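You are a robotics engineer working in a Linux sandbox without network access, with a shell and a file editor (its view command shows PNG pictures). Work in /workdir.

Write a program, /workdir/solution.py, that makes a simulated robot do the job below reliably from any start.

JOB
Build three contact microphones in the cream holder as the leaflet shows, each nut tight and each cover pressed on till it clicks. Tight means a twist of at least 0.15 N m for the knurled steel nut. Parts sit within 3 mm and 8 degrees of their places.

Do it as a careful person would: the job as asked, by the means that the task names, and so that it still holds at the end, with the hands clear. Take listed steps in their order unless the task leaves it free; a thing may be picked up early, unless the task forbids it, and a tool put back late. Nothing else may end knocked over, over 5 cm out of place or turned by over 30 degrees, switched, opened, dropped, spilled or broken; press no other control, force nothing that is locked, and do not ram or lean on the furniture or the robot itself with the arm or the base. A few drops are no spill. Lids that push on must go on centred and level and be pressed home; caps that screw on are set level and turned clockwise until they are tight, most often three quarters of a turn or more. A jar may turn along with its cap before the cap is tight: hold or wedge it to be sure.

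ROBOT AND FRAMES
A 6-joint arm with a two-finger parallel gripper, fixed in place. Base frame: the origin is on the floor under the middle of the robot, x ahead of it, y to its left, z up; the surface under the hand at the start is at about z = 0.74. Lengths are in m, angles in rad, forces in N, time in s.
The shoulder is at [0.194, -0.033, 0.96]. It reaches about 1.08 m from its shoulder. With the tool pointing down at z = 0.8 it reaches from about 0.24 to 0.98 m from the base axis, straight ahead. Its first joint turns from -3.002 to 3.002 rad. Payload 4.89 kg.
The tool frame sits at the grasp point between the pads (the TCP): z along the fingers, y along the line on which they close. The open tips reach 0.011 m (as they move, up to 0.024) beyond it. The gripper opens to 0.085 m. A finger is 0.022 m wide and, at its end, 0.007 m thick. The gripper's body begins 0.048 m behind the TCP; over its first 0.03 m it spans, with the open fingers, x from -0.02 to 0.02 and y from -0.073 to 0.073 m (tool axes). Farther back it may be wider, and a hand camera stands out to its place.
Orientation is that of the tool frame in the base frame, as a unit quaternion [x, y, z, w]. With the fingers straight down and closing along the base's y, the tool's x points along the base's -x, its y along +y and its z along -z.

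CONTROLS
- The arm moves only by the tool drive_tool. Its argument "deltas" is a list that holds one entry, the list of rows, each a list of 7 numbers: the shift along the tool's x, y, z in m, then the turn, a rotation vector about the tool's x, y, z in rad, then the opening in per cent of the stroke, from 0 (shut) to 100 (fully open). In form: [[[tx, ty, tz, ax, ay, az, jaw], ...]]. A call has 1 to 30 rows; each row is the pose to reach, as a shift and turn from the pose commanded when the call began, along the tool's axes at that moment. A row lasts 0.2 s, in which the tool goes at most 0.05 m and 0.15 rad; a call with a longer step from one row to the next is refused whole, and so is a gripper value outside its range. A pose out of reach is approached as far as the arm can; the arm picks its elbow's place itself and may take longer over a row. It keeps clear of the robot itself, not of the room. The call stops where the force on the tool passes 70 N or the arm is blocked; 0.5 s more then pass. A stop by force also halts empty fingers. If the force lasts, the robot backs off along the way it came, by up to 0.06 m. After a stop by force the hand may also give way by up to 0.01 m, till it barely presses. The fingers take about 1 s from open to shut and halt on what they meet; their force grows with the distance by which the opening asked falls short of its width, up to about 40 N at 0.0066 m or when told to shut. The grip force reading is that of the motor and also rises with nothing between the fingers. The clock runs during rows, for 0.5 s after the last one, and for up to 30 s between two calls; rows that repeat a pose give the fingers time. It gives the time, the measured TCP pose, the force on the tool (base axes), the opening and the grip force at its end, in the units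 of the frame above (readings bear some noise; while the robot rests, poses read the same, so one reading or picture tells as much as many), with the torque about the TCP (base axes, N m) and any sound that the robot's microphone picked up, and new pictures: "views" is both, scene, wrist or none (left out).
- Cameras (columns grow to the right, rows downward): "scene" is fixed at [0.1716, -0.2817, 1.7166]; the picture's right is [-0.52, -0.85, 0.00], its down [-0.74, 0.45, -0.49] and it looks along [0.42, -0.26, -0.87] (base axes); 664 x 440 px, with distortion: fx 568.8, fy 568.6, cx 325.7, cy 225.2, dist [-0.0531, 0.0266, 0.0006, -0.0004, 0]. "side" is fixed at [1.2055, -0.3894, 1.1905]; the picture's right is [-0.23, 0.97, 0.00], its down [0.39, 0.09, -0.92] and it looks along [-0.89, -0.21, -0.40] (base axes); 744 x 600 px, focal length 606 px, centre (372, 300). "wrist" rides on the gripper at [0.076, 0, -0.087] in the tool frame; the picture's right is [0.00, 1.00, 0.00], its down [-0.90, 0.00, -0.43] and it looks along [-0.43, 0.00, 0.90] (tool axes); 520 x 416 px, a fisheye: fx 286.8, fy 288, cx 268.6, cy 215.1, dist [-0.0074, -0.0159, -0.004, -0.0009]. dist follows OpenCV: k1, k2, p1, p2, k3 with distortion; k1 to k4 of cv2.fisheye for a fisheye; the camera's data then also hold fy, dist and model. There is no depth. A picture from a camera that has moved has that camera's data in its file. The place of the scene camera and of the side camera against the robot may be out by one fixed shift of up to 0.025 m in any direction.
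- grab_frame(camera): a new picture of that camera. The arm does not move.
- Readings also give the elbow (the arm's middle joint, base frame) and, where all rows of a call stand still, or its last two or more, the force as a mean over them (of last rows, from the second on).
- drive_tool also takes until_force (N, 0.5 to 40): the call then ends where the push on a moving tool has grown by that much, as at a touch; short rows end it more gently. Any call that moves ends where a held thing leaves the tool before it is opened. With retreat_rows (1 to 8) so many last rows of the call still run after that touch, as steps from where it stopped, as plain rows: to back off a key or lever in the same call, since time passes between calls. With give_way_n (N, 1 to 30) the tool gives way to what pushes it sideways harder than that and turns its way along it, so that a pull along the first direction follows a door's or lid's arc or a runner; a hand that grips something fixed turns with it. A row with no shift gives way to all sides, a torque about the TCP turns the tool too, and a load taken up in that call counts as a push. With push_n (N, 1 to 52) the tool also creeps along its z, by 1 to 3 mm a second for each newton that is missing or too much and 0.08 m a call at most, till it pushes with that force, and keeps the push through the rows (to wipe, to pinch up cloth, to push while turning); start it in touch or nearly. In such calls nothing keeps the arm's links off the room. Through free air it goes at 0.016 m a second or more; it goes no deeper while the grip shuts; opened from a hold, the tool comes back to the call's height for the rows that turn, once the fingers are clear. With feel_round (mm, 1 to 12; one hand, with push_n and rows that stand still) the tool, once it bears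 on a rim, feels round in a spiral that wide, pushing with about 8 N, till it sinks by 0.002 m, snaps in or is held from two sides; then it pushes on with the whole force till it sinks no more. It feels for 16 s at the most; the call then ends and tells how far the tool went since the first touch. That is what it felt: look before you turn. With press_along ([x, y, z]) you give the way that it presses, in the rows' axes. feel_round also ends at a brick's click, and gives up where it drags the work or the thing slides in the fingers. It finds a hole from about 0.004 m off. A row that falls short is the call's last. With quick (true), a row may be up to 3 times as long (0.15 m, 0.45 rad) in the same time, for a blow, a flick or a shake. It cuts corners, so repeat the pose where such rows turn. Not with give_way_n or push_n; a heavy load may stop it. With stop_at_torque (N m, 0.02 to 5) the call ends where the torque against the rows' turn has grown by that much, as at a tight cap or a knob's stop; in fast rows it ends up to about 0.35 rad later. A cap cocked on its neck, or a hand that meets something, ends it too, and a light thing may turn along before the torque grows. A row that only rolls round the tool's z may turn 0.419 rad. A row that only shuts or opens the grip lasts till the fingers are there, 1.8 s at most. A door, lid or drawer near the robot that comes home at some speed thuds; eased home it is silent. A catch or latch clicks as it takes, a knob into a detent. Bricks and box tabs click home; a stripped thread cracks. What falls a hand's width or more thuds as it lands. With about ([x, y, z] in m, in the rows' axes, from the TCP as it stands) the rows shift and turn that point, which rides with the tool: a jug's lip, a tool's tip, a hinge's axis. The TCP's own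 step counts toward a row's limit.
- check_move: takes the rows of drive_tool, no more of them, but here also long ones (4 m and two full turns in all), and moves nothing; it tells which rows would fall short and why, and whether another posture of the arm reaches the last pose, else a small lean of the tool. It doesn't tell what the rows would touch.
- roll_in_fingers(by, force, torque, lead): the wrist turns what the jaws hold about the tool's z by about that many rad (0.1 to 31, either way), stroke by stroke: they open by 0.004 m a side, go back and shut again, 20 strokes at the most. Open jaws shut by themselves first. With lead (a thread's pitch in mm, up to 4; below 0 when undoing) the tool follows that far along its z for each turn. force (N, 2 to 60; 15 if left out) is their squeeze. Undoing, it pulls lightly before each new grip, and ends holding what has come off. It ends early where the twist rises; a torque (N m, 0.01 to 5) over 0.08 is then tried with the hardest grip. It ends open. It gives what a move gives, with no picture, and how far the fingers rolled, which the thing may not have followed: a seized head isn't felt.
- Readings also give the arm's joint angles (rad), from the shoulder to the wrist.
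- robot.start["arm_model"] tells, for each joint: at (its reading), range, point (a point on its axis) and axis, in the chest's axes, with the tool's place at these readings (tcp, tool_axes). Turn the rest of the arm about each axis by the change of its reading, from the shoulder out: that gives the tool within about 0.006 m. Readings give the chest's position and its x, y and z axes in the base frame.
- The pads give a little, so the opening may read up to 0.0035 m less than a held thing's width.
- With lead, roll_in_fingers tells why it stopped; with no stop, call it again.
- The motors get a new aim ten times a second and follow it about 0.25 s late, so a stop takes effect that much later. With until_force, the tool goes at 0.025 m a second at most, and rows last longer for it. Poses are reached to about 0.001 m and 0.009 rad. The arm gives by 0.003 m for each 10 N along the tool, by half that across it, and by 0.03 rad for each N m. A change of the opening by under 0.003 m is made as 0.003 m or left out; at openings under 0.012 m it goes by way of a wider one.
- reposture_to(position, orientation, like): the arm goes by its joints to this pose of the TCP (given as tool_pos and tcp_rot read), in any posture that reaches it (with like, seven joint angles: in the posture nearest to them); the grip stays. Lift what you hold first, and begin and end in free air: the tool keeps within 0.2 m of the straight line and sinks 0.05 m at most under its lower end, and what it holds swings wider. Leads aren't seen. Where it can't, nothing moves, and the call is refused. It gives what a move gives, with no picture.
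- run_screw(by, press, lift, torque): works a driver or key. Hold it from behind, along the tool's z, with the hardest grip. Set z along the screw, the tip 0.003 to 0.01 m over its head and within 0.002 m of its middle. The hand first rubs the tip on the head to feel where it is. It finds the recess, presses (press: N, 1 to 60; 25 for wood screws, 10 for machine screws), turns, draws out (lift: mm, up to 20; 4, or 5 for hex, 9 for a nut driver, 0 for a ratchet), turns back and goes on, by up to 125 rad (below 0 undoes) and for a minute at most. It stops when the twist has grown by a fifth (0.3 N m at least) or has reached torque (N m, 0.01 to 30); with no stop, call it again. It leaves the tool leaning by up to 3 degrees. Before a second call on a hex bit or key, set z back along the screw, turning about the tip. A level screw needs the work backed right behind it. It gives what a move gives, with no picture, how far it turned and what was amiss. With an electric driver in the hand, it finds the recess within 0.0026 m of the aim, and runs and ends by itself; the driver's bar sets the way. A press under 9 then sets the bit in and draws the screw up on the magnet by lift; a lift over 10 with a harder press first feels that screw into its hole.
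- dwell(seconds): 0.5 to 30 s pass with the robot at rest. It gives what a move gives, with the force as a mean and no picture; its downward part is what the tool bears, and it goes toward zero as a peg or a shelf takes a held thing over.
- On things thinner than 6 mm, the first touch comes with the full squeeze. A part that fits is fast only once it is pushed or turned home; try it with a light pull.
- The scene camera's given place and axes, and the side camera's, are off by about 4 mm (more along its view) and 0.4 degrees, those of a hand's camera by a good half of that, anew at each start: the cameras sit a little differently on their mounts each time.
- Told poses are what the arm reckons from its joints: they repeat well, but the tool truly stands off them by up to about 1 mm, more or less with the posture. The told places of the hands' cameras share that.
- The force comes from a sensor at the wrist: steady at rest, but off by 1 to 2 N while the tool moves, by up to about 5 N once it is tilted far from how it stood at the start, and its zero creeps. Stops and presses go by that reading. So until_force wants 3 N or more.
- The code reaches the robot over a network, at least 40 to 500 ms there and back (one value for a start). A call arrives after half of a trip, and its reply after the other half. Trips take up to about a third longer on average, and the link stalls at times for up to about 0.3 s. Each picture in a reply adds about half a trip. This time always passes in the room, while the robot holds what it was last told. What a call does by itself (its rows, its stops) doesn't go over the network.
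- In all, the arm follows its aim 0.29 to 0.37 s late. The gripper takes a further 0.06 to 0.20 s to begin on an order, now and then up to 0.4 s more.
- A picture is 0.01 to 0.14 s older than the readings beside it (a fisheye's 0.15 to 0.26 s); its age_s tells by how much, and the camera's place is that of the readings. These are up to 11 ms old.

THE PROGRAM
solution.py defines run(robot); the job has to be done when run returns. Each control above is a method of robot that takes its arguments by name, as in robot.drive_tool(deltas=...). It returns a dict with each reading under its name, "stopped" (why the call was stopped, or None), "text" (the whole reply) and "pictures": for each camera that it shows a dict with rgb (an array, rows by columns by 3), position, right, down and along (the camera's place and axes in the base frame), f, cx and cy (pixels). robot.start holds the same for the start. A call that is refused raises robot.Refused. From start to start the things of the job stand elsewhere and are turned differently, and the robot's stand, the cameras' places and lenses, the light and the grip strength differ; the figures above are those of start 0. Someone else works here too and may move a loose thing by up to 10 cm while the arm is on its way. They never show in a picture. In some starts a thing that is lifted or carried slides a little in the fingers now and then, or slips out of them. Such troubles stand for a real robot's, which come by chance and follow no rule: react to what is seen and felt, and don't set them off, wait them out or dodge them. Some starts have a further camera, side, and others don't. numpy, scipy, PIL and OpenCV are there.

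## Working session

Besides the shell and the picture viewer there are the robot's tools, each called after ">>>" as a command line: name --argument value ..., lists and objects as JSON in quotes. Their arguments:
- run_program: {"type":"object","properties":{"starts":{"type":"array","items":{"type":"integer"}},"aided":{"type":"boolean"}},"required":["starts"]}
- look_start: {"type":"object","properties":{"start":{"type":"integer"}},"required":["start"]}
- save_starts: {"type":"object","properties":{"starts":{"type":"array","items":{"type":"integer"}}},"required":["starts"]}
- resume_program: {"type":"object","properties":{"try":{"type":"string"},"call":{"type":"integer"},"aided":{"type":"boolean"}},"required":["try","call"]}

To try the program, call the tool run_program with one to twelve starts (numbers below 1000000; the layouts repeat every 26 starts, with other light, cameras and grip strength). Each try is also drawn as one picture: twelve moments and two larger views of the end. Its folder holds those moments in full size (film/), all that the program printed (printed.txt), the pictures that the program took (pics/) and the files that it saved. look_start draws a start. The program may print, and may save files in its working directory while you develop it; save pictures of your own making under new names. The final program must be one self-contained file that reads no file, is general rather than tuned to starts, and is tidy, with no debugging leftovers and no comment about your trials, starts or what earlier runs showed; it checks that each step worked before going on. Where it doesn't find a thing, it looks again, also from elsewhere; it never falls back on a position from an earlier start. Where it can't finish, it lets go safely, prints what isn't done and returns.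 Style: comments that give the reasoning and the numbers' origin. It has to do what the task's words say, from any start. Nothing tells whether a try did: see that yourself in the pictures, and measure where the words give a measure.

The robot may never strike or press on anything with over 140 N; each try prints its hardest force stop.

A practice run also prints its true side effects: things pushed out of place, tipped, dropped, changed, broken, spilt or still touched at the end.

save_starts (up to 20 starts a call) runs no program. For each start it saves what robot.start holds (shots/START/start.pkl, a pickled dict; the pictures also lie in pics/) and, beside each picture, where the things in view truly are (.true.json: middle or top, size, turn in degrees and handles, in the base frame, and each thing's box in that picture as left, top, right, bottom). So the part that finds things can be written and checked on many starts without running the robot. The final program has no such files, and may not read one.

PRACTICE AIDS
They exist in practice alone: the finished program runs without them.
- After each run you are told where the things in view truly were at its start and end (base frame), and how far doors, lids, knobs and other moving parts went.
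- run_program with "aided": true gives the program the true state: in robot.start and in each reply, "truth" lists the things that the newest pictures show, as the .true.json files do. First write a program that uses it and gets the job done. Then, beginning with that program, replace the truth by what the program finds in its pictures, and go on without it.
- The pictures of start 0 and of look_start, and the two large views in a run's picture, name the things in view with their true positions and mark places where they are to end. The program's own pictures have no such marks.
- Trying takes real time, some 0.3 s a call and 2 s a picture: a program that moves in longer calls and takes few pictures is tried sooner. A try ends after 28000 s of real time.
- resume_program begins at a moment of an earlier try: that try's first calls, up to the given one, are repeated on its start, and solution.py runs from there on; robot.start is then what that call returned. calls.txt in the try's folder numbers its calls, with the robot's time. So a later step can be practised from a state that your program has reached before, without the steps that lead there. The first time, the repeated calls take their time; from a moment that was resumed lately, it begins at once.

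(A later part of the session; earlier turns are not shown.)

```bash
cd /workdir && cat src/30_picture.py src/40_holder.py src/50_parts.py
```

```text
# ------------------------------------------------------------------------------------ pictures

class Picture:
    """A picture with its lens, and the camera's place in the base frame.

    mount is the hand camera's error on its mount (shift and rotation vector, in its own axes);
    opening is that of the fingers, which hide a part of the hand camera's view.
    """

    def __init__(self, data, mount=np.zeros(6), opening=None):
        self.lens = data
        self.rgb = np.asarray(data["rgb"], np.float32)
        left, _, right = np.linalg.svd(np.array([data["right"], data["down"], data["along"]]).T)
        self.told_at, self.told_axes = np.array(data["position"], float), left @ right
        self.remount(mount)
        # The corners outside a fisheye's image circle are black.
        self.clear = np.ones(self.rgb.shape[:2], np.uint8)
        if opening is not None:
            self.mask_hand(opening)
        self.clear = cv2.erode(self.clear, np.ones((5, 5), np.uint8), borderValue=0) > 0
        # Where the picture shows bare mat, green or blue, nothing stands in the line of sight.
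        red, green, _ = cv2.split(cv2.blur(log_colour(self.rgb), (3, 3)))
        self.mat = cv2.erode(np.uint8(self.clear & (green - red > 0.2)), np.ones((5, 5), np.uint8)) > 0

    def remount(self, mount):
        self.at = self.told_at + self.told_axes @ mount[:3]
        self.axes = self.told_axes @ Rotation.from_rotvec(mount[3:]).as_matrix()

    @property
    def tool(self):
        """The tool's place and axes, from the camera's told ones, which have more digits."""
        pitch = 25.5 * DEG       # the camera looks this much towards the fingers
        mounted = np.array([[0, -np.cos(pitch), -np.sin(pitch)], [1, 0, 0], [0, -np.sin(pitch), np.cos(pitch)]])
        axes = self.told_axes @ mounted.T
        return self.told_at - axes @ CAMERA_AT, axes

    def mask_hand(self, opening):
        at, axes = self.tool
        rows, columns = np.indices(self.clear.shape)
        # The image circle ends a little beyond one focal length from the centre.
        self.clear[np.hypot(columns - self.lens["cx"], rows - self.lens["cy"]) > self.lens["f"]] = 0
        boxes = hand_boxes(opening)
        for low, high in np.delete(boxes, (0, 2), axis=0):
            grid = np.stack(np.meshgrid(*np.linspace(low, high, 4).T), -1).reshape(-1, 3)
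            hull = cv2.convexHull(self.project(at + grid @ axes.T).astype(np.int32))
            cv2.fillConvexPoly(self.clear, hull, 0)

    def project(self, points):
        x, y, z = np.moveaxis((points - self.at) @ self.axes, -1, 0)
        lens = self.lens
        if lens.get("model") == "fisheye":
            r = np.maximum(np.hypot(x, y), 1e-9)
            # Far outside the view the lens polynomial folds back, so the angle is capped.
            angle = np.minimum(np.arctan2(r, z), 1.3)
            scale = angle * np.polyval([*lens["dist"][::-1], 1], angle ** 2) / r
            u, v = x * scale, y * scale
        else:
            u, v = x / np.maximum(z, 1e-3), y / np.maximum(z, 1e-3)
            k1, k2, p1, p2, k3 = lens.get("dist", np.zeros(5))
            r2 = np.minimum(u * u + v * v, 1.0)
            scale = np.polyval([k3, k2, k1, 1], r2)
            u, v = (u * scale + 2 * p1 * u * v + p2 * (r2 + 2 * u * u),
                    v * scale + 2 * p2 * u * v + p1 * (r2 + 2 * v * v))
        return np.stack([lens["f"] * u + lens["cx"], lens.get("fy", lens["f"]) * v + lens["cy"]], -1)

    def colours(self, pixels, image=None):
        """The picture (or an image of its size) at pixels of any shape."""
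        image = self.rgb if image is None else image
        flat = np.clip(pixels, -9, 9999).astype(np.float32).reshape(pixels.shape[0], -1, 2)
        found = cv2.remap(image, flat, None, cv2.INTER_LINEAR, borderMode=cv2.BORDER_REPLICATE)
        return found.reshape(pixels.shape[:-1] + image.shape[2:])

    def shows(self, pixels, mask=None):
        """Which pixels lie in the picture and clear of the hand (or in the given mask)."""
        mask = self.clear if mask is None else mask
        column, row = np.moveaxis(np.rint(np.clip(pixels, -9, 9999)).astype(int), -1, 0)
        height, width = mask.shape
        inside = (column >= 0) & (column < width) & (row >= 0) & (row < height)
        return inside & mask[np.clip(row, 0, height - 1), np.clip(column, 0, width - 1)]


def level_grid(centre, half_x, half_y, step, yaw=0.0):
    """Points of a level rectangle round centre, as rows (along y) by columns (along x)."""
    x, y = np.meshgrid(np.arange(-half_x, half_x, step), np.arange(-half_y, half_y, step))
    return centre + np.stack([x, y, np.zeros_like(x)], -1) @ turn(UP, yaw).T


def log_colour(rgb):
    """Logarithms turn light level and colour cast into offsets; the 12 quiets the noise in the dark."""
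    return np.log(np.asarray(rgb, np.float32) + 12)


def find_edges(picture, points, tangents, reach):
    """For model edge points, the strongest step in colour within reach pixels across each.

    Returns the pixels of the steps, the unit normals in the picture, and the steps' heights
    (0 where there is no step or the hand hides the point).
    """
    pixels = picture.project(points)
    along = unit(picture.project(points + 0.1 * MM * tangents) - pixels)
    normals = along[:, ::-1] * (1, -1)
    offsets = np.arange(-reach - 1, reach + 1.01, 0.25)
    samples = (pixels[:, None, None] + normals[:, None, None] * offsets[:, None, None]
               + along[:, None, None] * np.array([-1.0, 0.0, 1.0])[:, None])
    profile = picture.colours(samples).mean(2)
    # The difference over 1.5 pixels, about the width of a sharp edge.
    steps = np.linalg.norm(profile[:, 6:] - profile[:, :-6], axis=2)
    index, best = np.arange(len(points)), steps[:, 1:-1].argmax(1) + 1
    before, peak, after = (steps[index, best + k] for k in (-1, 0, 1))
    offset = offsets[3:-3][best] + 0.125 * (before - after) / np.minimum(before - 2 * peak + after, -1e-3)
    seen = (peak >= before) & (peak >= after) & picture.shows(pixels)
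    # Steps count against the local brightness, so that shaded edges weigh like lit ones.
    height = peak / (profile[index, best + 3].mean(1) + 40)
    return pixels + normals * np.clip(offset, -reach, reach)[:, None], normals, height * seen


EDGE = 0.09      # the least relative step that stands out from the cameras' grain


# ------------------------------------------------------------------------------------ the holder

class Holder(namedtuple("Holder", "at yaw")):
    def place(self, local):
        return self.at + np.asarray(local) @ turn(UP, self.yaw).T

    def local(self, points):
        return (points - self.at) @ turn(UP, self.yaw)

    def pocket(self, index):
        """The middle of a pocket's floor."""
        return self.place(((index - 1) * PITCH, 0, PLATE_TOP))


HOLDER_SURE = 0.6     # the holder matches its pattern by 0.6 to 0.95, other things by 0.4 at most


def spot_holder(picture, centre, half):
    """Search a square of the table for the holder's pattern, in every turn. Good to a few mm."""
    step = 3 * MM
    x, y, _ = np.moveaxis(level_grid(np.zeros(3), 120 * MM, 57 * MM, step), -1, 0)
    pattern = np.full(x.shape + (3,), (70, 120, 90))                                # the mat
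    pattern[(abs(x) < PLATE[0]) & (y > PLATE[1]) & (y < PLATE[2])] = (190, 180, 155)
    for k, colour in enumerate(((45, 90, 200), (230, 190, 30), (205, 45, 45))):
        pattern[(abs(x - (k - 1) * PITCH) < LABEL[0]) & (y > LABEL[1]) & (y < LABEL[2])] = colour

    def features(rgb):
        # Hue counts double: it is the three labels that tell the holder from other pale things.
        log = log_colour(rgb)
        return cv2.GaussianBlur(2 * log - 1.5 * log.mean(2, keepdims=True), (0, 0), 1.0)

    pattern = features(pattern)
    pixels = picture.project(level_grid(centre + LABEL_TOP * UP, half, half, step))
    table = features(picture.colours(pixels) * picture.shows(pixels)[..., None])
    size, best = table.shape[0], (0.0, None)
    for yaw in np.arange(0, 360, 5):
        spin = cv2.getRotationMatrix2D((size / 2, size / 2), float(yaw), 1)
        match = cv2.matchTemplate(cv2.warpAffine(table, spin, (size, size)), pattern, cv2.TM_CCOEFF_NORMED)
        _, score, _, corner = cv2.minMaxLoc(match)
        if score > best[0]:
            shift = (np.add(corner, np.divide(pattern.shape[1::-1], 2)) - size / 2) * step
            best = score, Holder(centre + turn(UP, yaw * DEG) @ (*shift, 0), wrap(yaw * DEG))
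    return best


def holder_edges(holder):
    """Points and tangents on the outlines of the plate's top and of the labels."""
    points, tangents = [], []
    outlines = [(0.0, PLATE, PLATE_TOP, 18)] + [(k * PITCH, LABEL, LABEL_TOP, 6) for k in (-1, 0, 1)]
    for x, (half, back, front), z, count in outlines:
        corners = np.array([(x - half, back, z), (x + half, back, z), (x + half, front, z), (x - half, front, z)])
        for a, b in zip(corners, np.roll(corners, -1, 0)):
            points += [a + (b - a) * s for s in np.linspace(0.12, 0.88, count)]
            tangents += [unit(b - a)] * count
    return holder.place(points), np.array(tangents) @ turn(UP, holder.yaw).T


def calibrate(pictures, holder, mount, floor=None):
    """Fit the holder's place and the hand camera's mount to pictures from several poses.

    The camera's height on the hand and the table's height look alike in the pictures; floor,
    the pocket's floor as found by touch, parts them. Returns also the share of edges that fit.
    """
    x = np.r_[holder.at, holder.yaw, mount]
    for reach in (5, 3, 2, 1.5):
        for picture in pictures:
            picture.remount(x[4:])
        found = [find_edges(picture, *holder_edges(Holder(x[:3], x[3])), reach) for picture in pictures]

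        def misfit(x):
            points, _ = holder_edges(Holder(x[:3], x[3]))
            terms = []
            for picture, (pixels, normals, height) in zip(pictures, found):
                picture.remount(x[4:])
                terms.append(((picture.project(points) - pixels) * normals).sum(1)[height > 2 * EDGE])
            # The job puts the mount's error at some 2.5 mm and 0.25 degrees.
            terms += [0.3 * x[4:7] / (2.5 * MM), 0.3 * x[7:] / (0.25 * DEG)]
            terms.append([0.0 if floor is None else (x[2] + PLATE_TOP - floor) / (0.01 * MM)])
            return np.concatenate(terms)

        if floor is not None:
            lift = floor - PLATE_TOP - x[2]
            x[2] += lift
            x[4:7] += pictures[0].told_axes.T @ (lift * UP)
        x = least_squares(misfit, x, loss="soft_l1", f_scale=0.3, x_scale=MM).x
    error = abs(misfit(x))
    return Holder(x[:3], x[3]), x[4:], (error < 0.7).sum() / (len(pictures) * len(found[0][0]))


# ------------------------------------------------------------------------------------ the parts

class Part(namedtuple("Part", "name at yaw score", defaults=(0.0, 0.0))):
    """An upright part. at is the middle of its underside, yaw the bearing of a foot's flat,
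    and score the share of its edges that the pictures confirm."""

    @property
    def kind(self):
        return KINDS[self.name]


def circle(radius, z, count):
    """Points, tangents and outward normals of a level circle."""
    angle = np.arange(count) * 2 * np.pi / count
    out = np.stack([np.cos(angle), np.sin(angle), 0 * angle], 1)
    return out * radius + z * UP, np.cross(UP, out), out


def hexagon(flat, z, yaw):
    """The same for a level hexagon, without its corners."""
    _, tangents, out = (np.repeat(a @ turn(UP, yaw).T, 5, 0) for a in circle(1, 0, 6))
    along = np.tile(np.linspace(-0.4, 0.4, 5), 6)[:, None]
    return (out + tangents * along) * flat + z * UP, tangents, out


def part_edges(part, picture, seated=False):
    """Points (from the part's underside) and tangents of the edges that the picture can show."""
    kind, eye = part.kind, picture.at - part.at
    edges = []

    def prism(top, bottom):
        points, tangents, out = top
        low = points * (1, 1, 0) + bottom * UP
        # The foot of a side counts where that side is seen 4 pixels tall, clear of its top edge.
        gap = ((eye - low) * out).sum(1) / eye[2] * (points[0, 2] - bottom)
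        tall = gap * picture.lens["f"] / np.linalg.norm(eye) > 4
        tall &= not (seated and kind.shape == "foot")      # the pocket's rim hides it
        edges.extend([(points, tangents), (low[tall], tangents[tall])])

    def flanks(radius, low, high):
        """The two outlines of an upright cylinder, where it is seen from the side."""
        if np.hypot(*eye[:2]) > 2 * radius + 0.2 * eye[2]:
            side = unit(np.cross(UP, eye)) * radius
            points = [sign * side + z * UP for sign in (-1, 1) for z in np.linspace(low, high, 6)[1:-1]]
            edges.append((np.array(points), np.tile(UP, (8, 1))))

    if kind.shape == "foot":
        prism(hexagon(HEX_FLAT, HEX_TOP, part.yaw), 0)
        points, tangents = edges[0]
        # The boss hides the far edges of the hexagon.
        behind = points + (eye - points) * (BOSS_TOP - HEX_TOP) / (eye[2] - HEX_TOP)
        seen = np.hypot(*behind.T[:2]) > BOSS_RADIUS + 1.5 * MM
        edges[0] = points[seen], tangents[seen]
        edges.append(circle(BOSS_RADIUS, BOSS_TOP, 24)[:2])
        flanks(STUD_RADIUS, BOSS_TOP, STUD_TOP)
    else:
        prism(circle(kind.radius, kind.height, 32), 0)
        if kind.shape == "ring":
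            edges.append(circle(HOLE_RADIUS, kind.height, 12)[:2])
        else:
            flanks(kind.radius, 0, kind.height)
    return [np.concatenate(column) for column in zip(*edges)]


def fit_part(part, pictures, seated=False):
    """Shift and turn a part till its edges lie on those in the pictures."""
    for reach in (3, 2, 1.5):       # pixels
        rows, errors, shown = [], [], 0
        for picture in pictures:
            points, tangents = part_edges(part, picture, seated)
            pixels, normals, height = find_edges(picture, part.at + points, tangents, reach)
            now = picture.project(part.at + points)
            shown += picture.shows(now).sum()
            # How the edges move in the picture for 1 mm along x, along y, and round the axis.
            spin = np.cross(UP, points) / HEX_FLAT * (part.kind.shape == "foot")
            slopes = [((picture.project(part.at + points + way * MM) - now) * normals).sum(1)
                      for way in (np.eye(3)[0], np.eye(3)[1], spin)]
            rows.append(np.transpose(slopes)[height > EDGE])
            errors.append(((pixels - now) * normals).sum(1)[height > EDGE])
        rows, errors, move = np.concatenate(rows), np.concatenate(errors), np.zeros(3)
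        for _ in range(6):      # reweighted, so that shadows and reflections drop out
            weight = 1 / (1 + ((errors - rows @ move) / (0.3 * reach)) ** 2)
            move = np.linalg.solve(rows.T * weight @ rows + 0.05 * np.eye(3), rows.T * weight @ errors)
        score = (abs(errors - rows @ move) < 0.8).sum() / max(shown, 25)
        part = Part(part.name, part.at + move * (MM, MM, 0), part.yaw + move[2] * MM / HEX_FLAT, score)
    return part


def roundness(pictures, grid, radius):
    """For each point of a level grid, how well a circle round it runs along edges: 1 at best."""
    step = np.linalg.norm(grid[0, 1] - grid[0, 0])
    size = int(radius / step) + 3
    z = np.add.outer(1j * np.arange(-size, size + 1), np.arange(-size, size + 1))
    band = np.exp(-((abs(z) * step - radius) / (0.7 * MM)) ** 2)
    # With doubled angles, a step from dark to light counts like one from light to dark.
    kernel = band / band.sum() * np.exp(2j * np.angle(z))
    total, views = 0.0, 0.0
    for picture in pictures:
        pixels = picture.project(grid)
        shown = picture.shows(pixels).astype(np.float32)
        flat = cv2.GaussianBlur(log_colour(picture.colours(pixels)), (0, 0), 0.8)
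        slope = cv2.Sobel(flat, -1, 1, 0) + 1j * cv2.Sobel(flat, -1, 0, 1)
        field = (slope ** 2).sum(2) / ((abs(slope) ** 2).sum(2) + 0.5) * shown
        total += cv2.filter2D(field.real, -1, kernel.real) + cv2.filter2D(field.imag, -1, kernel.imag)
        views += cv2.filter2D(shown, -1, abs(kernel))
    return total / np.maximum(views, 1.0)


def name_by_colour(part, pictures):
    """The kind of this shape whose colours are nearest to the part's."""
    kind, tops, sides = part.kind, [], []
    rim, _, out = circle(kind.radius, kind.height / 2, 32)
    for picture in pictures:
        eye = picture.at - part.at
        tops.append(np.median(picture.colours(picture.project(part.at + circle(7 * MM, kind.height, 16)[0])), 0))
        tall = ((eye - rim) * out).sum(1) / (eye @ eye) * kind.height * picture.lens["f"] > 3
        sides += list(picture.colours(picture.project(part.at + rim))[tall])

    def gap(seen, typical):
        step = log_colour(seen) - log_colour(typical)
        return np.sum((step - 0.7 * step.mean()) ** 2)       # the hue says more than the brightness

    # Tops mirror the lamps and often burn out to white: the darkest view is the truest. Sides
    # never do, so they count threefold.
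    top = min(tops, key=np.sum)
    return min((name for name, other in KINDS.items() if other.shape == kind.shape), key=lambda name: (
        gap(top, KINDS[name].top) + (3 * gap(np.median(sides, 0), KINDS[name].side) if sides else 0)))


SURE = 0.58      # a part matches some 0.7 to 0.95 of its edges, other round things under 0.5


def find_parts(pictures, centre, half_x, half_y, yaw=0.0):
    """All upright parts on a rectangle of the table, the clearest first."""
    found = []
    # For each shape: the circle by which it is spotted (radius, height), and the models to fit.
    for radius, z, models in (
            (16.8 * MM, HEX_TOP, [("foot", angle * DEG) for angle in (0, 15, 30, 45)]),
            (11.5 * MM, 9 * MM, [(name, 0.0) for name in ("piezo washer", "brass weight", "nut")]),
            (16.3 * MM, 38 * MM, [("red cover", 0.0)])):
        grid = level_grid(centre + z * UP, half_x, half_y, 1.2 * MM, yaw)
        score = roundness(pictures, grid, radius)
        for top in grid[(score == cv2.dilate(score, np.ones((13, 13)))) & (score > 0.3)]:
            views = [picture for picture in pictures if picture.shows(picture.project(top))]
            if not views:
                continue
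            part = max((fit_part(Part(name, top - z * UP, angle), views) for name, angle in models),
                       key=lambda part: part.score)
            if part.score > SURE:
                found.append(fit_part(part._replace(name=name_by_colour(part, views)), views))
    found = sorted((part for part in found if part.score > SURE), key=lambda part: -part.score)
    return [part for k, part in enumerate(found)
            if all(np.linalg.norm(part.at - other.at) > 18 * MM for other in found[:k])]
```

```bash
cd /workdir && cat src/60_plan.py src/70_job.py
```

```text
# ------------------------------------------------------------------------------------ planning

PAD = 11 * MM            # half the width of a finger
PLAY = 14 * MM           # the fingers open this much wider than the part
CARRY = 85 * MM          # over the table; a finished microphone stands 64 mm tall
MAX_LEAN = 25 * DEG      # tipped farther to its own side, the camera comes too near the table


def grasp_pose(kind, at, yaw, lean):
    """The pose in which the pads lie on a part whose underside is at at.

    A leaning pad stands on one corner. That corner is brought so near to the part's axis that
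    the pad's edge has risen by only 2 mm where it meets the part.
    """
    side = -1.0 if lean < 0 else 1.0
    out = min(PAD * np.cos(lean), 2 * MM / max(abs(np.tan(lean)), 1e-6))
    corner = at + turn(UP, yaw) @ (side * out, 0, kind.hold)
    pose = Pose(corner, yaw, lean)
    return pose.moved(-pose.axes @ (side * PAD, 0, fingertip(2 * kind.radius)))


def view_pose(target, height, yaw, lean, angle=18 * DEG):
    """The pose, with the fingertips at that height over target, in which the camera sees target
    at that angle from the tool's z. Beyond some 28 degrees fingers and held parts would hide it."""
    axes = Pose(target, yaw, lean).axes
    sight = axes @ (-np.sin(angle), 0, np.cos(angle))
    distance = (height + (axes @ (CAMERA_AT - fingertip(0) * UP))[2]) / -sight[2]
    return Pose(target - distance * sight - axes @ CAMERA_AT, yaw, lean)


def hand_points(opening):
    """Points all over the hand in the tool frame, 10 mm apart at most."""
    return np.concatenate([
        np.stack(np.meshgrid(*(np.linspace(a, b, int((b - a) / (10 * MM)) + 2) for a, b in zip(*box))), -1).reshape(-1, 3)
        for box in hand_boxes(opening)])


def clearance(points, parts, holder=None):
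    """The least distance from the points to the parts and the holder, taken as columns on the
    table. A hand that is clear of them is so on its straight way up as well."""
    columns = []
    for part in parts:
        x, y, z = part.at
        if part.kind.shape == "foot":
            # The stud is taken 7 mm thick, so that it cannot pass between the points.
            columns += [(x, y, HEX_FLAT / np.cos(30 * DEG), z + BOSS_TOP), (x, y, 7 * MM, z + STUD_TOP)]
        else:
            columns.append((x, y, part.kind.radius, z + part.kind.height))
    least = np.inf
    for x, y, radius, top in columns:
        beside = np.hypot(points[:, 0] - x, points[:, 1] - y) - radius
        least = min(least, np.maximum(beside, points[:, 2] - top).min())
    if holder:
        x, y, z = holder.local(points).T
        # The tabs for its screws stand 19 mm out from the plate's ends.
        least = min(least, np.max([abs(x) - PLATE[0] - 19 * MM, PLATE[1] - y, y - PLATE[2], z - RIM_TOP], 0).min())
    return least


def unseen(points, pictures):
    """The share of the points through which no picture shows the bare mat. Things that are not
    modelled, as the leaflet or those on the next bench, can only stand at such points."""
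    free = np.zeros(len(points), bool)
    for picture in pictures:
        free |= picture.shows(picture.project(points), picture.mat)
    return 1 - free.mean()


# ------------------------------------------------------------------------------------ the job

class Job:
    """What is known of the bench, and the steps that are worked on it."""

    def __init__(self, robot):
        self.robot = robot
        self.arm = Arm(robot)
        self.reach = self.arm.reach
        self.holder = None
        self.mount = np.zeros(6)
        self.overview = None          # the fixed camera's picture
        self.views = []               # the hand camera's pictures of the whole mat
        self.loose = []               # the parts that lie on the mat
        self.stacks = [[], [], []]    # those that are fitted, for each pocket
        self.held = None              # the part in the hand; its at is in the tool frame

    # ---- moving and looking

    @property
    def front(self):
        """The bearing of the holder's open side, away from the leaflet."""
        return self.holder.yaw + 90 * DEG

    def move(self, *poses, **options):
        """A move through free air."""
        stopped = self.arm.move(*poses, **options)
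        if stopped and "left the tool" in stopped:
            raise Slipped
        if stopped:
            raise Trouble(f"the arm was stopped on its way ({stopped})")
        self.arm.check_aim()

    def raised(self, pose):
        """The pose, lifted if need be till the fingers and what they hold are at carrying height."""
        low = pose.at[2] - fingertip(0) * np.cos(pose.lean) - PAD * abs(np.sin(pose.lean))
        if self.held:
            low = min(low, (pose.at + pose.axes @ self.held.at)[2])
        return pose.moved(max(self.holder.at[2] + CARRY - low, 0) * UP)

    def travel(self, *poses, **options):
        """Straight up to carrying height, across, and straight down to the first of the poses."""
        here, there = self.raised(self.arm.pose), self.raised(self.reach.unwound(poses[0]))
        way = [here, there]
        # Turning or leaning near the end of its reach, the hand passes by a point nearer to the robot.
        if not all(self.reach.allows(pose, 0.1) for pose in self.arm.path(way, 20 * MM)):
            middle = Pose(*((a + b) / 2 for a, b in zip(here, there)))
            way.insert(1, self.raised(middle.moved(0.1 * unit((self.reach.shoulder - middle.at) * (1, 1, 0)))))
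        # Standing still for a row at the corners keeps the lagging arm from cutting them.
        self.move(here, *way, there, *poses, **options)

    def picture_from(self, pose):
        # Two rows of rest let the arm come to a stand before the picture is taken.
        self.travel(pose, rest=2, views="wrist")
        return Picture(self.arm.reading["pictures"]["wrist"], self.mount, self.arm.width)

    def look(self, target, height, yaw, lean=0.0, angle=18 * DEG):
        """A picture of target, with the yaw and lean as near to the given ones as the reach allows."""
        choices = [(yaw + swing, tip) for swing in np.arange(-180, 180, 15) * DEG
                   for tip in np.append(np.arange(-45, 26, 3) * DEG, lean)]
        for swing, tip in sorted(choices, key=lambda c: abs(c[0] - yaw) + abs(c[1] - lean)):
            pose = self.raised(view_pose(target, height, swing, tip, angle))
            if self.reach.allows(pose):
                return self.picture_from(pose)
        raise Trouble("a place on the bench is out of reach")

    # ---- getting to know the bench

    def find_holder(self):
        """Spot the holder with the fixed cameras; if the arm hides it, turn the arm aside."""
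        table = self.reach.shoulder * (1, 1, 0) + TABLE_Z * UP
        pictures = dict(self.robot.start["pictures"])
        start = self.arm.pose
        for swing in (0, 35, -35, 70, -70):
            if swing:
                at = self.reach.shoulder + turn(UP, swing * DEG) @ (start.at - self.reach.shoulder)
                self.move(Pose(at, start.yaw + swing * DEG, start.lean), rest=2, views="both")
                pictures = self.arm.reading["pictures"]
            for name in ("scene", "side", "wrist"):
                if name in pictures:
                    picture = Picture(pictures[name])
                    score, holder = spot_holder(picture, table, 1.15)
                    if score > HOLDER_SURE:
                        self.holder, self.overview = holder, picture
                        return
        raise Trouble("the holder was not found")

    def photograph_mat(self):
        """Six overlapping pictures, from about 0.29 m, of the mat beside and before the holder."""
        spots = [(-0.17, 0.21), (0, 0.21), (0.17, 0.21), (0.17, 0.04), (0, 0.04), (-0.17, 0.04)]
        self.arm.opening = STROKE
        self.views = [self.look(self.holder.place((x, y, 0)), 0.175, self.front, angle=10 * DEG) for x, y in spots]

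    def list_parts(self):
        # Parts are laid out within 0.24 m of the holder and may be moved by 0.1 m; what lies
        # farther off belongs to the next bench.
        found = find_parts(self.views, self.holder.place((0, 0.11, 0)), 0.36, 0.28, self.holder.yaw)
        self.loose = [part for part in found if not self.in_holder(part.at)]
        print("parts", len(self.loose), [(p.name, p.at[:2].round(3).tolist(), round(float(p.score), 2)) for p in self.loose if p.score < .7]) #dbg

    def in_holder(self, at):
        x, y, _ = self.holder.local(at)
        return abs(x) < PLATE[0] and PLATE[1] < y < PLATE[2]

    def survey(self):
        self.photograph_mat()
        self.list_parts()

    def prepare(self):
        """Find the holder, calibrate the hand camera on it, and list the parts."""
        self.find_holder()
        rough = self.holder
        self.photograph_mat()
        score, self.holder = spot_holder(self.views[4], rough.at, 0.2)
        if score < HOLDER_SURE:
            raise Trouble("the hand camera does not see the holder")
        # Views from all round tell the camera's shift on the hand from the holder's place.
        toward = np.arctan2(*(self.reach.shoulder - self.holder.at)[1::-1])
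        pictures = self.views[3:] + [self.look(self.holder.pocket(1), CARRY, toward + swing * DEG, angle=10 * DEG)
                                     for swing in (65, 0, -65, -165)]
        self.holder, self.mount, _ = calibrate(pictures, self.holder, self.mount, TABLE_Z + PLATE_TOP)
        self.holder, self.mount, share = calibrate(pictures, self.holder, self.mount, self.feel_floor())
        print("holder", self.holder, self.mount, share) #dbg
        if share < 0.5:
            raise Trouble("the holder's edges do not fit its model")
        for picture in self.views:
            picture.remount(self.mount)
        self.overview.at = self.overview.at + self.holder.at - rough.at
        self.list_parts()

    def feel_floor(self):
        """The height of the nearest pocket's floor, by a touch with the shut fingers."""
        floor = min(map(self.holder.pocket, range(3)), key=lambda at: np.linalg.norm(at - self.reach.shoulder))
        pose = Pose(floor + fingertip(0) * UP, self.front, 0.0)
        if not self.reach.allows(self.raised(pose)):
            return floor[2]
        self.arm.opening = 0
        self.travel(pose.moved(12 * MM * UP), rest=1)
        touched = self.arm.move(pose.moved(-10 * MM * UP), step=1.2 * MM, until_force=4)
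        height = self.arm.at[2] - fingertip(0)
        self.move(self.raised(self.arm.pose))
        if not touched or abs(height - floor[2]) > 5 * MM:
            raise Trouble("the pocket's floor is not where the pictures show it")
        return height

    # ---- choosing how to hold

    def cost(self, pose, points, parts, holder=None):
        """What speaks against a pose, with 1 for 5 degrees of lean; inf where it would collide."""
        points = pose.at + points @ pose.axes.T
        gap = clearance(points, parts, holder)
        if gap < 1.5 * MM:
            return np.inf
        # The leaflet leans away, and all else is low: what matters is the lowest 0.12 m.
        doubt = unseen(points[points[:, 2] < self.holder.at[2] + 0.12], self.views + [self.overview])
        return 0.25 * abs(wrap(pose.yaw - self.front)) + 0.4 * max(6 * MM - gap, 0) / MM + 6 * np.sqrt(doubt)

    def best_pose(self, part, lean, taking):
        """The cost and the pose of the best way to take or to leave a part with this lean."""
        points, others = hand_points(2 * part.kind.radius + PLAY), self.around(part)
        in_pocket = self.in_holder(part.at)
        choices = [(self.front + angle * DEG, 0) for angle in range(0, 360, 15)]
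        if part.kind.shape == "foot":
            # A foot is held by two flats. If need be, the closing fingers turn it by 10 degrees.
            choices = [(part.yaw + (angle + skew) * DEG, 0.3 * abs(skew)) for angle in range(30, 360, 60)
                       for skew in ((0, -10, 10) if taking else (0,))]
        best = np.inf, None
        for yaw, price in choices:
            pose = grasp_pose(part.kind, part.at, yaw, lean)
            needed = [pose, self.raised(pose).moved(part.kind.hold * UP)]
            if in_pocket:
                needed.append(self.pocket_view(part.at, yaw, lean))
            if price < best[0] and all(map(self.reach.allows, needed)):
                cost = price + self.cost(pose, points, others, None if in_pocket else self.holder)
                best = min(best, (cost, pose), key=lambda choice: choice[0])
        return best

    def pocket_view(self, at, yaw, lean):
        """The pose that shows a pocket's stack beside what the hand holds."""
        return view_pose(at * (1, 1, 0) + (self.holder.at[2] + PLATE_TOP + BOSS_TOP) * UP, 65 * MM, yaw, lean)

    def around(self, part):
        """The other parts, fitted ones included."""
        return [other for other in sum(self.stacks, self.loose) if np.hypot(*(other.at - part.at)[:2]) > 10 * MM]

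    def plan(self, part, goal):
        """Cost, pose to take the part and pose to leave it at goal (None: only to take it)."""
        best = np.inf, None, None
        for lean in sorted(np.arange(-50, 30, 5) * DEG, key=abs):
            price = abs(lean) / (5 * DEG)
            if price > best[0] or (goal and abs(lean) > MAX_LEAN + DEG):
                break
            taking, take = self.best_pose(part, lean, True)
            leaving, leave = self.best_pose(goal, lean, False) if goal and take else (0, None)
            if price + taking + leaving < best[0]:
                best = price + taking + leaving, take, leave
        return best

    def free_spot(self, part, lean):
        """A pose that leaves the part on bare mat, well within reach and away from the rest."""
        grid = level_grid(self.holder.place((0, 0.16, 0)), 0.18, 0.09, 15 * MM, self.holder.yaw).reshape(-1, 3)
        patch = level_grid(np.zeros(3), 30 * MM, 30 * MM, 10 * MM).reshape(-1, 3)
        others = sum(self.stacks, self.loose)
        for at in sorted(grid, key=lambda at: -clearance(at[None], others, self.holder))[:40]:
            spot = Part(part.name, at, self.holder.yaw)
            if unseen(at + patch, self.views) < 0.05 and self.best_pose(spot, 0.0, True)[1]:
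                pose = self.best_pose(spot, lean, False)[1]
                if pose:
                    return spot, pose
        raise Trouble(f"there is no room to set the {part.name} down")

    # ---- taking a part

    def take(self, name, goal):
        """Take a part of this name. Returns the pose in which it can be left at goal, or None if
        it was only to be reached with a steep lean and has to be taken afresh."""
        for attempt in range(5):
            choices = [part for part in self.loose if part.name == name]
            # Of more than are needed, those nearest to the holder are this bench's.
            needed = sum(STEPS, ()).count(name) - [part.name for part in sum(self.stacks, [])].count(name)
            choices = sorted(choices, key=lambda part: np.linalg.norm(part.at - self.holder.at))[:needed]
            plans = [(*self.plan(part, goal), part) for part in choices]
            if not any(take for _, take, _, _ in plans):
                plans = [(*self.plan(part, None), part) for part in choices]
            cost, take, leave, part = min(plans, key=lambda plan: plan[0], default=(np.inf, None, None, None))
            print("plan", name, round(cost, 1), take and (take.at.round(3), round(take.yaw / DEG), round(take.lean / DEG)), leave and round(leave.yaw / DEG)) #dbg
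            if take and self.pick(part, take):
                return leave
            self.survey()
        raise Trouble(f"no {name} could be found and taken")

    def pick(self, part, plan):
        """Look at the part again and grip it. False if the bench has changed or the grip failed."""
        kind = part.kind
        self.arm.opening = 2 * kind.radius + PLAY
        picture = self.look(part.at, CARRY, plan.yaw, plan.lean)
        seen = fit_part(part, [picture])
        strangers = [other for other in find_parts([picture], part.at, 0.07, 0.07) if not self.in_holder(other.at)
                     and all(np.linalg.norm(other.at - known.at) > 8 * MM for known in self.loose)]
        print(" look", round(seen.score, 2), ((seen.at - part.at) * 1e3).round(1), strangers) #dbg
        if seen.score < 0.5 or any(other.score > 0.7 for other in strangers):
            return False
        pose = grasp_pose(kind, seen.at, plan.yaw + seen.yaw - part.yaw, plan.lean)
        # The last 50 mm are those in which a finger could meet something.
        self.travel(pose.moved(50 * MM * UP))
        if self.arm.move(pose, step=5 * MM, rest=1, until_force=5) and self.arm.at[2] > pose.at[2] + 2 * MM:
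            print(" blocked", self.arm.at - pose.at) #dbg
            return False
        self.arm.grip(0)
        pose = self.arm.pose
        print(" grip", self.arm.width, self.arm.reading["force"], ((self.arm.at - pose.at) * 1e3).round(1)) #dbg
        if not self.grips(kind):
            self.arm.grip(2 * kind.radius + PLAY)
            return False
        # The fingers centre the part between them.
        self.held = part._replace(at=self.arm.axes.T @ (seen.at - self.arm.at) * (1, 0, 1))
        self.loose = [other for other in self.loose if other is not part]
        return True

    def grips(self, kind):
        """The opening tells a part that is held across its middle from none, or one held awry."""
        return abs(self.arm.width - 2 * kind.radius) < 2 * MM

    def release(self, kind):
        self.arm.grip(2 * kind.radius + PLAY)
        self.arm.check_aim()
        self.held = None

    def set_aside(self):
        """Stand the held part on the mat."""
        part = self.held
        if self.arm.width < 2 * MM:
            raise Slipped
        spot, pose = self.free_spot(part, self.arm.pose.lean)
        pose = pose._replace(at=spot.at - pose.axes @ part.at)
        self.travel(pose.moved(15 * MM * UP))
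        self.arm.move(pose.moved(-6 * MM * UP), step=2 * MM, until_force=4)
        self.release(part.kind)
        self.loose.append(spot)

    # ---- fitting a part

    def goal(self, name, pocket):
        """The part as it is to sit in the pocket."""
        stack = self.stacks[pocket]
        at = stack[0].at if stack else self.holder.pocket(pocket)
        return Part(name, at + KINDS[name].seat * UP, self.holder.yaw)

    def fit(self, name, pocket):
        """Take a part and fit it; whatever goes amiss, the part is laid down and taken afresh."""
        for attempt in range(6):
            goal = self.goal(name, pocket)
            try:
                leave = self.take(name, goal)
                if leave and self.put(goal, pocket, leave):
                    return
                self.set_aside()
            except Slipped:
                print(" slipped", self.arm.width, self.arm.at) #dbg
                self.held = None
                self.survey()
        raise Trouble(f"the {name} would not go into the {POCKETS[pocket]} pocket")

    def put(self, goal, pocket, leave):
        """Carry the held part to its pocket and bring it home. False if that failed."""
        kind, stack = goal.kind, self.stacks[pocket]
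        view = self.pocket_view(goal.at, leave.yaw, leave.lean)
        picture = self.picture_from(view)
        if not self.grips(kind):
            print(" lost", self.arm.width) #dbg
            return False
        # The same picture shows the held part and the foot, so the camera's own errors cancel.
        at, axes = picture.tool
        held = Part(goal.name, at + axes @ self.held.at, leave.yaw + 90 * DEG)
        seen = max((fit_part(held._replace(at=held.at + turn(UP, leave.yaw) @ (shift * MM, 0, 0)), [picture])
                    for shift in (0, -2, 2, -4, 4)), key=lambda part: part.score)
        slide = axes.T @ (seen.at - held.at)
        print(" held", round(seen.score, 2), (slide * 1e3).round(2), round(wrap(seen.yaw - held.yaw, 60 * DEG) / DEG, 1)) #dbg
        if seen.score < 0.45 or np.linalg.norm(slide) > 2 * MM:
            return False
        self.held = self.held._replace(at=self.held.at + slide)
        if stack:
            foot = fit_part(stack[0], [picture], seated=True)
            print(" foot", round(foot.score, 2), ((foot.at - stack[0].at) * 1e3).round(2)) #dbg
            if foot.score > 0.4 and np.linalg.norm(foot.at - stack[0].at) < 1.5 * MM:
                goal = goal._replace(at=foot.at + kind.seat * UP)
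        seat = leave._replace(at=goal.at - leave.axes @ self.held.at)
        if not self.lower(goal, seat):
            return False
        if goal.name == "nut":
            self.screw(goal, pocket)
        elif kind.shape == "cover":
            self.press()
        self.release(kind)
        seen = fit_part(goal, [self.picture_from(view)], seated=True)
        print(" check", round(seen.score, 2), ((seen.at - goal.at) * 1e3).round(2), round(wrap(seen.yaw - goal.yaw, 60 * DEG) / DEG, 1)) #dbg
        if seen.score < 0.4 or np.linalg.norm(seen.at - goal.at) > 3 * MM:
            raise Trouble(f"the {goal.name} is not seen in the {POCKETS[pocket]} pocket")
        stack.append(seen)
        return True

    def lower(self, goal, seat):
        """Let the held part down till it bears. True if it then stands as low as it should."""
        kind = goal.kind
        # Heights over its seat: where the part meets the rim or the stud, and where it comes to rest.
        entry = RIM_TOP - PLATE_TOP if kind.shape == "foot" else STUD_TOP - kind.seat
        rest = NUT_REST - kind.seat if goal.name == "nut" else 1.2 * MM if kind.shape == "cover" else 0.0
        above = seat.moved((entry + 4 * MM) * UP)
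        self.travel(above, rest=1)
        # After a miss, try a ring of places 1 mm off: the chamfers catch about that much.
        for shift in np.vstack([np.zeros(3), circle(1 * MM, 0, 6)[0] @ turn(UP, seat.yaw).T]):
            if shift.any():
                self.move(self.arm.pose.moved(4 * MM * UP), above.moved(shift), step=5 * MM, rest=1)
            zero = np.array(self.arm.reading["force"])
            end = seat.moved(shift + (rest - 4 * MM) * UP)
            for force in (4, 8):
                stopped = self.arm.move(end, step=2 * MM, until_force=force)
                height = self.arm.at[2] - seat.at[2] - rest
                print(" lower", (shift * 1e3).round(1), force, bool(stopped), round(height * 1e3, 2), (self.arm.reading["force"] - zero).round(1), ((self.arm.at - end.at)[:2] * 1e3).round(1), self.arm.width) #dbg
                if height < 1.2 * MM:
                    return self.grips(kind)
        return False

    def press(self):
        """Push the held cover straight down, harder by steps, till it clicks."""
        start, zero = self.arm.pose, np.array(self.arm.reading["force"])
        clicked = False
        while not clicked and (push := self.arm.reading["force"] - zero)[2] < 55:
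            # The arm gives 0.15 mm for each newton from the side: yielding so keeps the push straight.
            self.arm.move(self.arm.pose.moved(push * (0.15 * MM, 0.15 * MM, 0) - 3 * MM * UP), step=1.5 * MM, rest=2)
            clicked = "heard: snap" in self.arm.reading["text"]
            print(" press", (self.arm.reading["force"] - zero).round(1), ((self.arm.at - start.at) * 1e3).round(1), clicked) #dbg
            if start.at[2] - self.arm.at[2] > 10 * MM:
                break
        self.move(start._replace(at=self.arm.at), step=4 * MM, rest=1)
        if not clicked:
            raise Trouble("a cover did not click")

    def stroke(self, goal):
        """The lean, and the first and last yaw, of the longest clockwise turn round a stud."""
        others, points = self.around(goal), hand_points(2 * goal.kind.radius + PLAY)
        best = 0.0, None
        for lean in np.array([0, 4, 8, 12, 16, 20]) * DEG:
            poses = [self.reach.unwound(grasp_pose(goal.kind, goal.at, yaw, lean)) for yaw in np.arange(0, 360, 5) * DEG]
            run = []
            for pose in sorted(poses, key=lambda pose: -pose.yaw):
                clear = self.reach.allows(pose) and clearance(pose.at + points @ pose.axes.T, others) > 3 * MM
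                run = run + [pose.yaw] if clear else []
                # An upright hand is the better one unless the lean gains much.
                if run and (worth := (run[0] - run[-1]) * (1 - lean / (40 * DEG))) > best[0]:
                    best = worth, (lean, run[0], run[-1])
        if best[0] < 20 * DEG:
            raise Trouble("there is no room to turn a nut")
        return best[1]

    def screw(self, goal, pocket):
        """Run the nut down its stud, stroke by stroke, and tighten it."""
        kind = goal.kind
        lean, first, last = self.stroke(goal)
        print(" stroke", round(lean / DEG), round(first / DEG), round(last / DEG)) #dbg

        def pose(yaw, sunk=0.0):
            # The pads are tall enough to take the nut anywhere on its way from this one height.
            return grasp_pose(kind, goal.at + (1 * MM - sunk) * UP, yaw, lean)

        def swing(start, end, lead=0.0, **options):
            count = int(abs(end - start) / (0.4 if lean == 0 else 0.13)) + 1
            yaws = np.linspace(start, end, count + 1)[1:]
            return self.arm.follow([pose(yaw, lead * (start - yaw) / (2 * np.pi)) for yaw in yaws], **options)

        def let_go():
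            self.arm.grip(2 * kind.radius + 9 * MM)
            self.move(pose(self.arm.pose.yaw), step=3 * MM, rest=1)

        self.held, turned = None, 0.0
        for _ in range(int(9 * 2 * np.pi / (first - last)) + 3):
            let_go()
            swing(self.arm.pose.yaw, first)
            self.arm.check_aim()
            # A light grip, which slips round the knurl before it can harm the thread.
            self.arm.grip(2 * kind.radius - 1.7 * MM)
            stopped = swing(first, last, THREAD, stop_at_torque=0.1)
            turned += first - self.arm.pose.yaw
            print(" turn", round(turned / 2 / np.pi, 2), self.arm.width, self.arm.reading["grasp_force"], self.arm.reading["force"], self.arm.reading["wrist_torque"], stopped and stopped[:50]) #dbg
            if stopped and "torque" in stopped:
                let_go()
                start = min(first, max(self.arm.pose.yaw, last + 90 * DEG))
                swing(self.arm.pose.yaw, start)
                self.arm.grip(0)
                zero, twists = self.arm.reading["wrist_torque"][2], []
                for yaw in np.arange(start, max(last, start - 90 * DEG), -2.5 * DEG)[1:]:
                    self.arm.move(pose(yaw), rest=2)
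                    twists.append(self.arm.reading["wrist_torque"][2] - zero)
                    if twists[-1] > TIGHT or (len(twists) > 10 and max(twists) < 0.08):
                        break
                print(" twist", np.round(twists, 2)) #dbg
                if twists[-1] > TIGHT:
                    return
        raise Trouble(f"the nut in the {POCKETS[pocket]} pocket did not come tight")

    def stand_clear(self):
        if self.held and self.grips(self.held.kind):
            self.set_aside()
        self.held = None
        self.look(self.holder.place((0, 0.15, 0)), 0.2, self.front)


NUT_REST = 46 * MM
THREAD = 1 * MM
TIGHT = 0.255


def run(robot):
    job = Job(robot)
    job.prepare()
    for step in STEPS:
        for pocket, name in enumerate(step):
            job.fit(name, pocket)
    job.stand_clear()
```

```bash
cd /workdir && cat dev/harness.py dev/plantest.py dev/data.py dev/logs.py dev/geo.py; ls runs; nproc
```

```text
import pickle, traceback, builtins
_run = run
class _Spy:
    def __init__(s, robot):
        s._r = robot; s.start = robot.start; s.Refused = robot.Refused; s.log = [dict(robot.start, call='start', notes=[])]
    def __getattr__(s, name):
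        f = getattr(s._r, name)
        def g(**kw):
            r = f(**kw)
            s.log.append(dict(r, call=name, kw=kw, notes=[]))
            odd = [l for l in r['text'].split('\n') if l.startswith('heard') and 'snap' not in l]
            if odd: print('SOUND', odd)
            return r
        return g
def run(robot):
    np.set_printoptions(precision=4, suppress=True, linewidth=200)
    spy = _Spy(robot); out = open('trace.txt', 'w')
    def say(*a):
        line = ' '.join(map(str, a)); spy.log[-1]['notes'].append(line)
        out.write(f"{len(spy.log)-1} {spy.log[-1]['clock']} {line}\n"); out.flush()
    globals()['print'] = say
    try:
        _run(spy)
    except Exception:
        say('CRASH', traceback.format_exc())
    builtins.print([n[-150:] for n in sum((r['notes'] for r in spy.log), [])[-1:]])
    pickle.dump(spy.log, open('log.pkl', 'wb'))
from logs import *
import geo,json,time
class Fake:
    def __init__(s,start): s.start=start
def true_gap(pose,kind,L,h):
    pts=pose.at+hand_points(2*kind.radius+PLAY)@pose.axes.T
    cage=h.place((0.3175,0.195,0)); g=np.maximum(np.hypot(*(pts-cage).T[:2])-.024,pts[:,2]-.818).min()
    l=np.inf
    if L:
        q=(pts-L['centre'])@turn(UP,(L['yaw']-180)*DEG); sx,sy,sz=L['size']
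        if sx<sy: sx,sy=sy,sx
        n=unit(np.array([0,sz,sy])); l=np.maximum(q@n,abs(q[:,0])-sx/2).min()
    return g,l
for run in runs():
    if not os.path.exists(run+'/log.pkl') or '011_' in run: continue
    h,pics,T,s0=load(run); n=int(run.split('start')[1])
    L=[t for t in geo.truth(n) if 'microphone leaflet' in t['name']]+[t for r in pickle.load(open(run+'/log.pkl','rb')) for t in r.get('truth',[]) if 'microphone leaflet' in t['name']]
    L=L[0] if L else None
    j=Job(Fake(s0)); j.holder=h; j.views=[p for t,p in pics if t.startswith('survey')]
    j.overview=Picture(s0['pictures']['scene']); _,r=spot_holder(j.overview,h.at,.2); j.overview.at=j.overview.at+h.at-r.at
    j.loose=find_parts(j.views,h.place((0,.11,0)),.36,.28)
    out=[];G=[];t0=time.time()
    for step in STEPS:
        for k,name in enumerate(step):
            goal=j.goal(name,k); ch=[p for p in j.loose if p.name==name]
            plans=[(*j.plan(p,goal),p) for p in ch]
            if not any(p[1] for p in plans): plans=[(*j.plan(p,None),p) for p in ch]
            c,take,leave,p=min(plans,key=lambda p:p[0])
            j.loose=[q for q in j.loose if q is not p]; j.stacks[k].append(goal)
            if not take: out.append('FAIL'); continue
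            G.append(true_gap(take,p.kind,L,h))
            out.append(f"{wrap(take.yaw)/DEG:.0f}"+(f"/{take.lean/DEG:.0f}" if take.lean else '')+('' if leave and abs(wrap(leave.yaw-j.front))<.01 else f">{wrap(leave.yaw)/DEG:.0f}" if leave else '>RELAY'))
    print(n,f'{time.time()-t0:.0f}s',(np.min(G,0)*1e3).round(0),' '.join(out),[tuple(int(round(v/DEG)) for v in j.stroke(j.goal('nut',k))) for k in (2,)])
print(L)
import sys,glob,pickle,os
sys.path.insert(0,'/workdir/dev')
from geo import save,grid
import importlib, core
from core import *
np.set_printoptions(precision=4,suppress=True,linewidth=200)
NAME={'microphone foot':'foot','pink piezo washer':'piezo washer','knurled steel nut':'nut','red microphone cover':'red cover','blue microphone cover':'blue cover','yellow microphone cover':'yellow cover','black weight':'black weight','purple weight':'purple weight','brass weight':'brass weight'}
def runs(): return sorted(glob.glob('/workdir/runs/009_*')+glob.glob('/workdir/runs/010_*')+[],key=lambda s:int(s.split('start')[1]))
def load(run):
    L=pickle.load(open(run+'/log.pkl','rb'))
    T={}
    for r in L:
        for t in r.get('truth',[]):
            if t['name'] in NAME: T[t['name'],tuple(t['centre'])]=(NAME[t['name']],np.array(t['centre']),t['yaw'])
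    c=run+'/cal.pkl'
    if not os.path.exists(c):
        P=[Picture(r['pictures']['wrist'],opening=r['grip_width']) for r in L if r['tag'].startswith(('survey','cal'))]
        _,h=spot_holder(P[4],P[4].at*(1,1,0)+(0,-.09,TABLE_Z),0.2)
        floor=[r for r in L if r['tag']=='touch'][0]['tool_pos'][2]-fingertip(0)
        h,m,s=calibrate(P[3:],h,np.zeros(6),floor)
        pickle.dump((tuple(h),m),open(c,'wb'))
    h,m=pickle.load(open(c,'rb'))
    pics=[(r['tag'],Picture(r['pictures']['wrist'],m,r['grip_width'])) for r in L[1:] if 'wrist' in (r.get('pictures') or {})]
    return Holder(*h),pics,list(T.values()),L[0]
from data import *
def log(run): return pickle.load(open(f'/workdir/runs/{run}/log.pkl','rb'))
def things(r,key=''): return [(NAME[t['name']],t['centre'],t['yaw'],t['tilt']) for t in r.get('truth',[]) if t['name'] in NAME and key in t['name']]
import numpy as np, cv2, pickle, json
from scipy.spatial.transform import Rotation as Rot
np.set_printoptions(precision=4,suppress=True,linewidth=200)
def project(c,P):
    P=np.asarray(P,float)
    M=np.array([c['right'],c['down'],c['along']])
    q=(P-np.array(c['position']))@M.T
    x,y,z=q[...,0],q[...,1],q[...,2]
    fy=c.get('fy',c['f'])
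    if c.get('model')=='fisheye':
        r=np.hypot(x,y);t=np.arctan2(r,z);k=c['dist'];t2=t*t
        s=t*(1+t2*(k[0]+t2*(k[1]+t2*(k[2]+t2*k[3]))))/np.maximum(r,1e-12)
        u,v=x*s,y*s
    else:
        u,v=x/z,y/z
        if 'dist' in c:
            k1,k2,p1,p2,k3=c['dist'];r2=u*u+v*v;s=1+r2*(k1+r2*(k2+r2*k3))
            u,v=u*s+2*p1*u*v+p2*(r2+2*u*u),v*s+p1*(r2+2*v*v)+2*p2*u*v
    return np.stack([c['f']*u+c['cx'],fy*v+c['cy']],-1)
def topview(c,x0,x1,y0,y1,z,res):
    xs=np.arange(x0,x1,res);ys=np.arange(y1,y0,-res)
    X,Y=np.meshgrid(xs,ys)
    uv=project(c,np.stack([X,Y,np.full_like(X,z)],-1)).astype(np.float32)
    return cv2.remap(c['rgb'],uv[...,0],uv[...,1],cv2.INTER_CUBIC)
def start(i): return pickle.load(open(f'/workdir/shots/{i}/start.pkl','rb'))
def truth(i):
    T={}
    for c in ('scene','wrist','side'):
        for t in json.load(open(f'/workdir/shots/{i}/pics/000_{c}.true.json'))['things']:
            T[(t['name'],tuple(t['centre']))]=t
    return list(T.values())
def save(n,rgb): cv2.imwrite('/workdir/tmp/'+n,np.ascontiguousarray(rgb[...,::-1]))
def grid(ims,n):
    ims=list(ims)
    while len(ims)%n: ims.append(np.zeros_like(ims[0]))
    return np.vstack([np.hstack(ims[i:i+n]) for i in range(0,len(ims),n)])
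003_start1
004_start0
005_start0
006_start0
007_start0
008_start0
009_start10
009_start3
010_start0
010_start1
010_start11
010_start12
010_start13
010_start2
010_start4
010_start5
010_start6
010_start7
010_start8
010_start9
011_start10
011_start6
2
```

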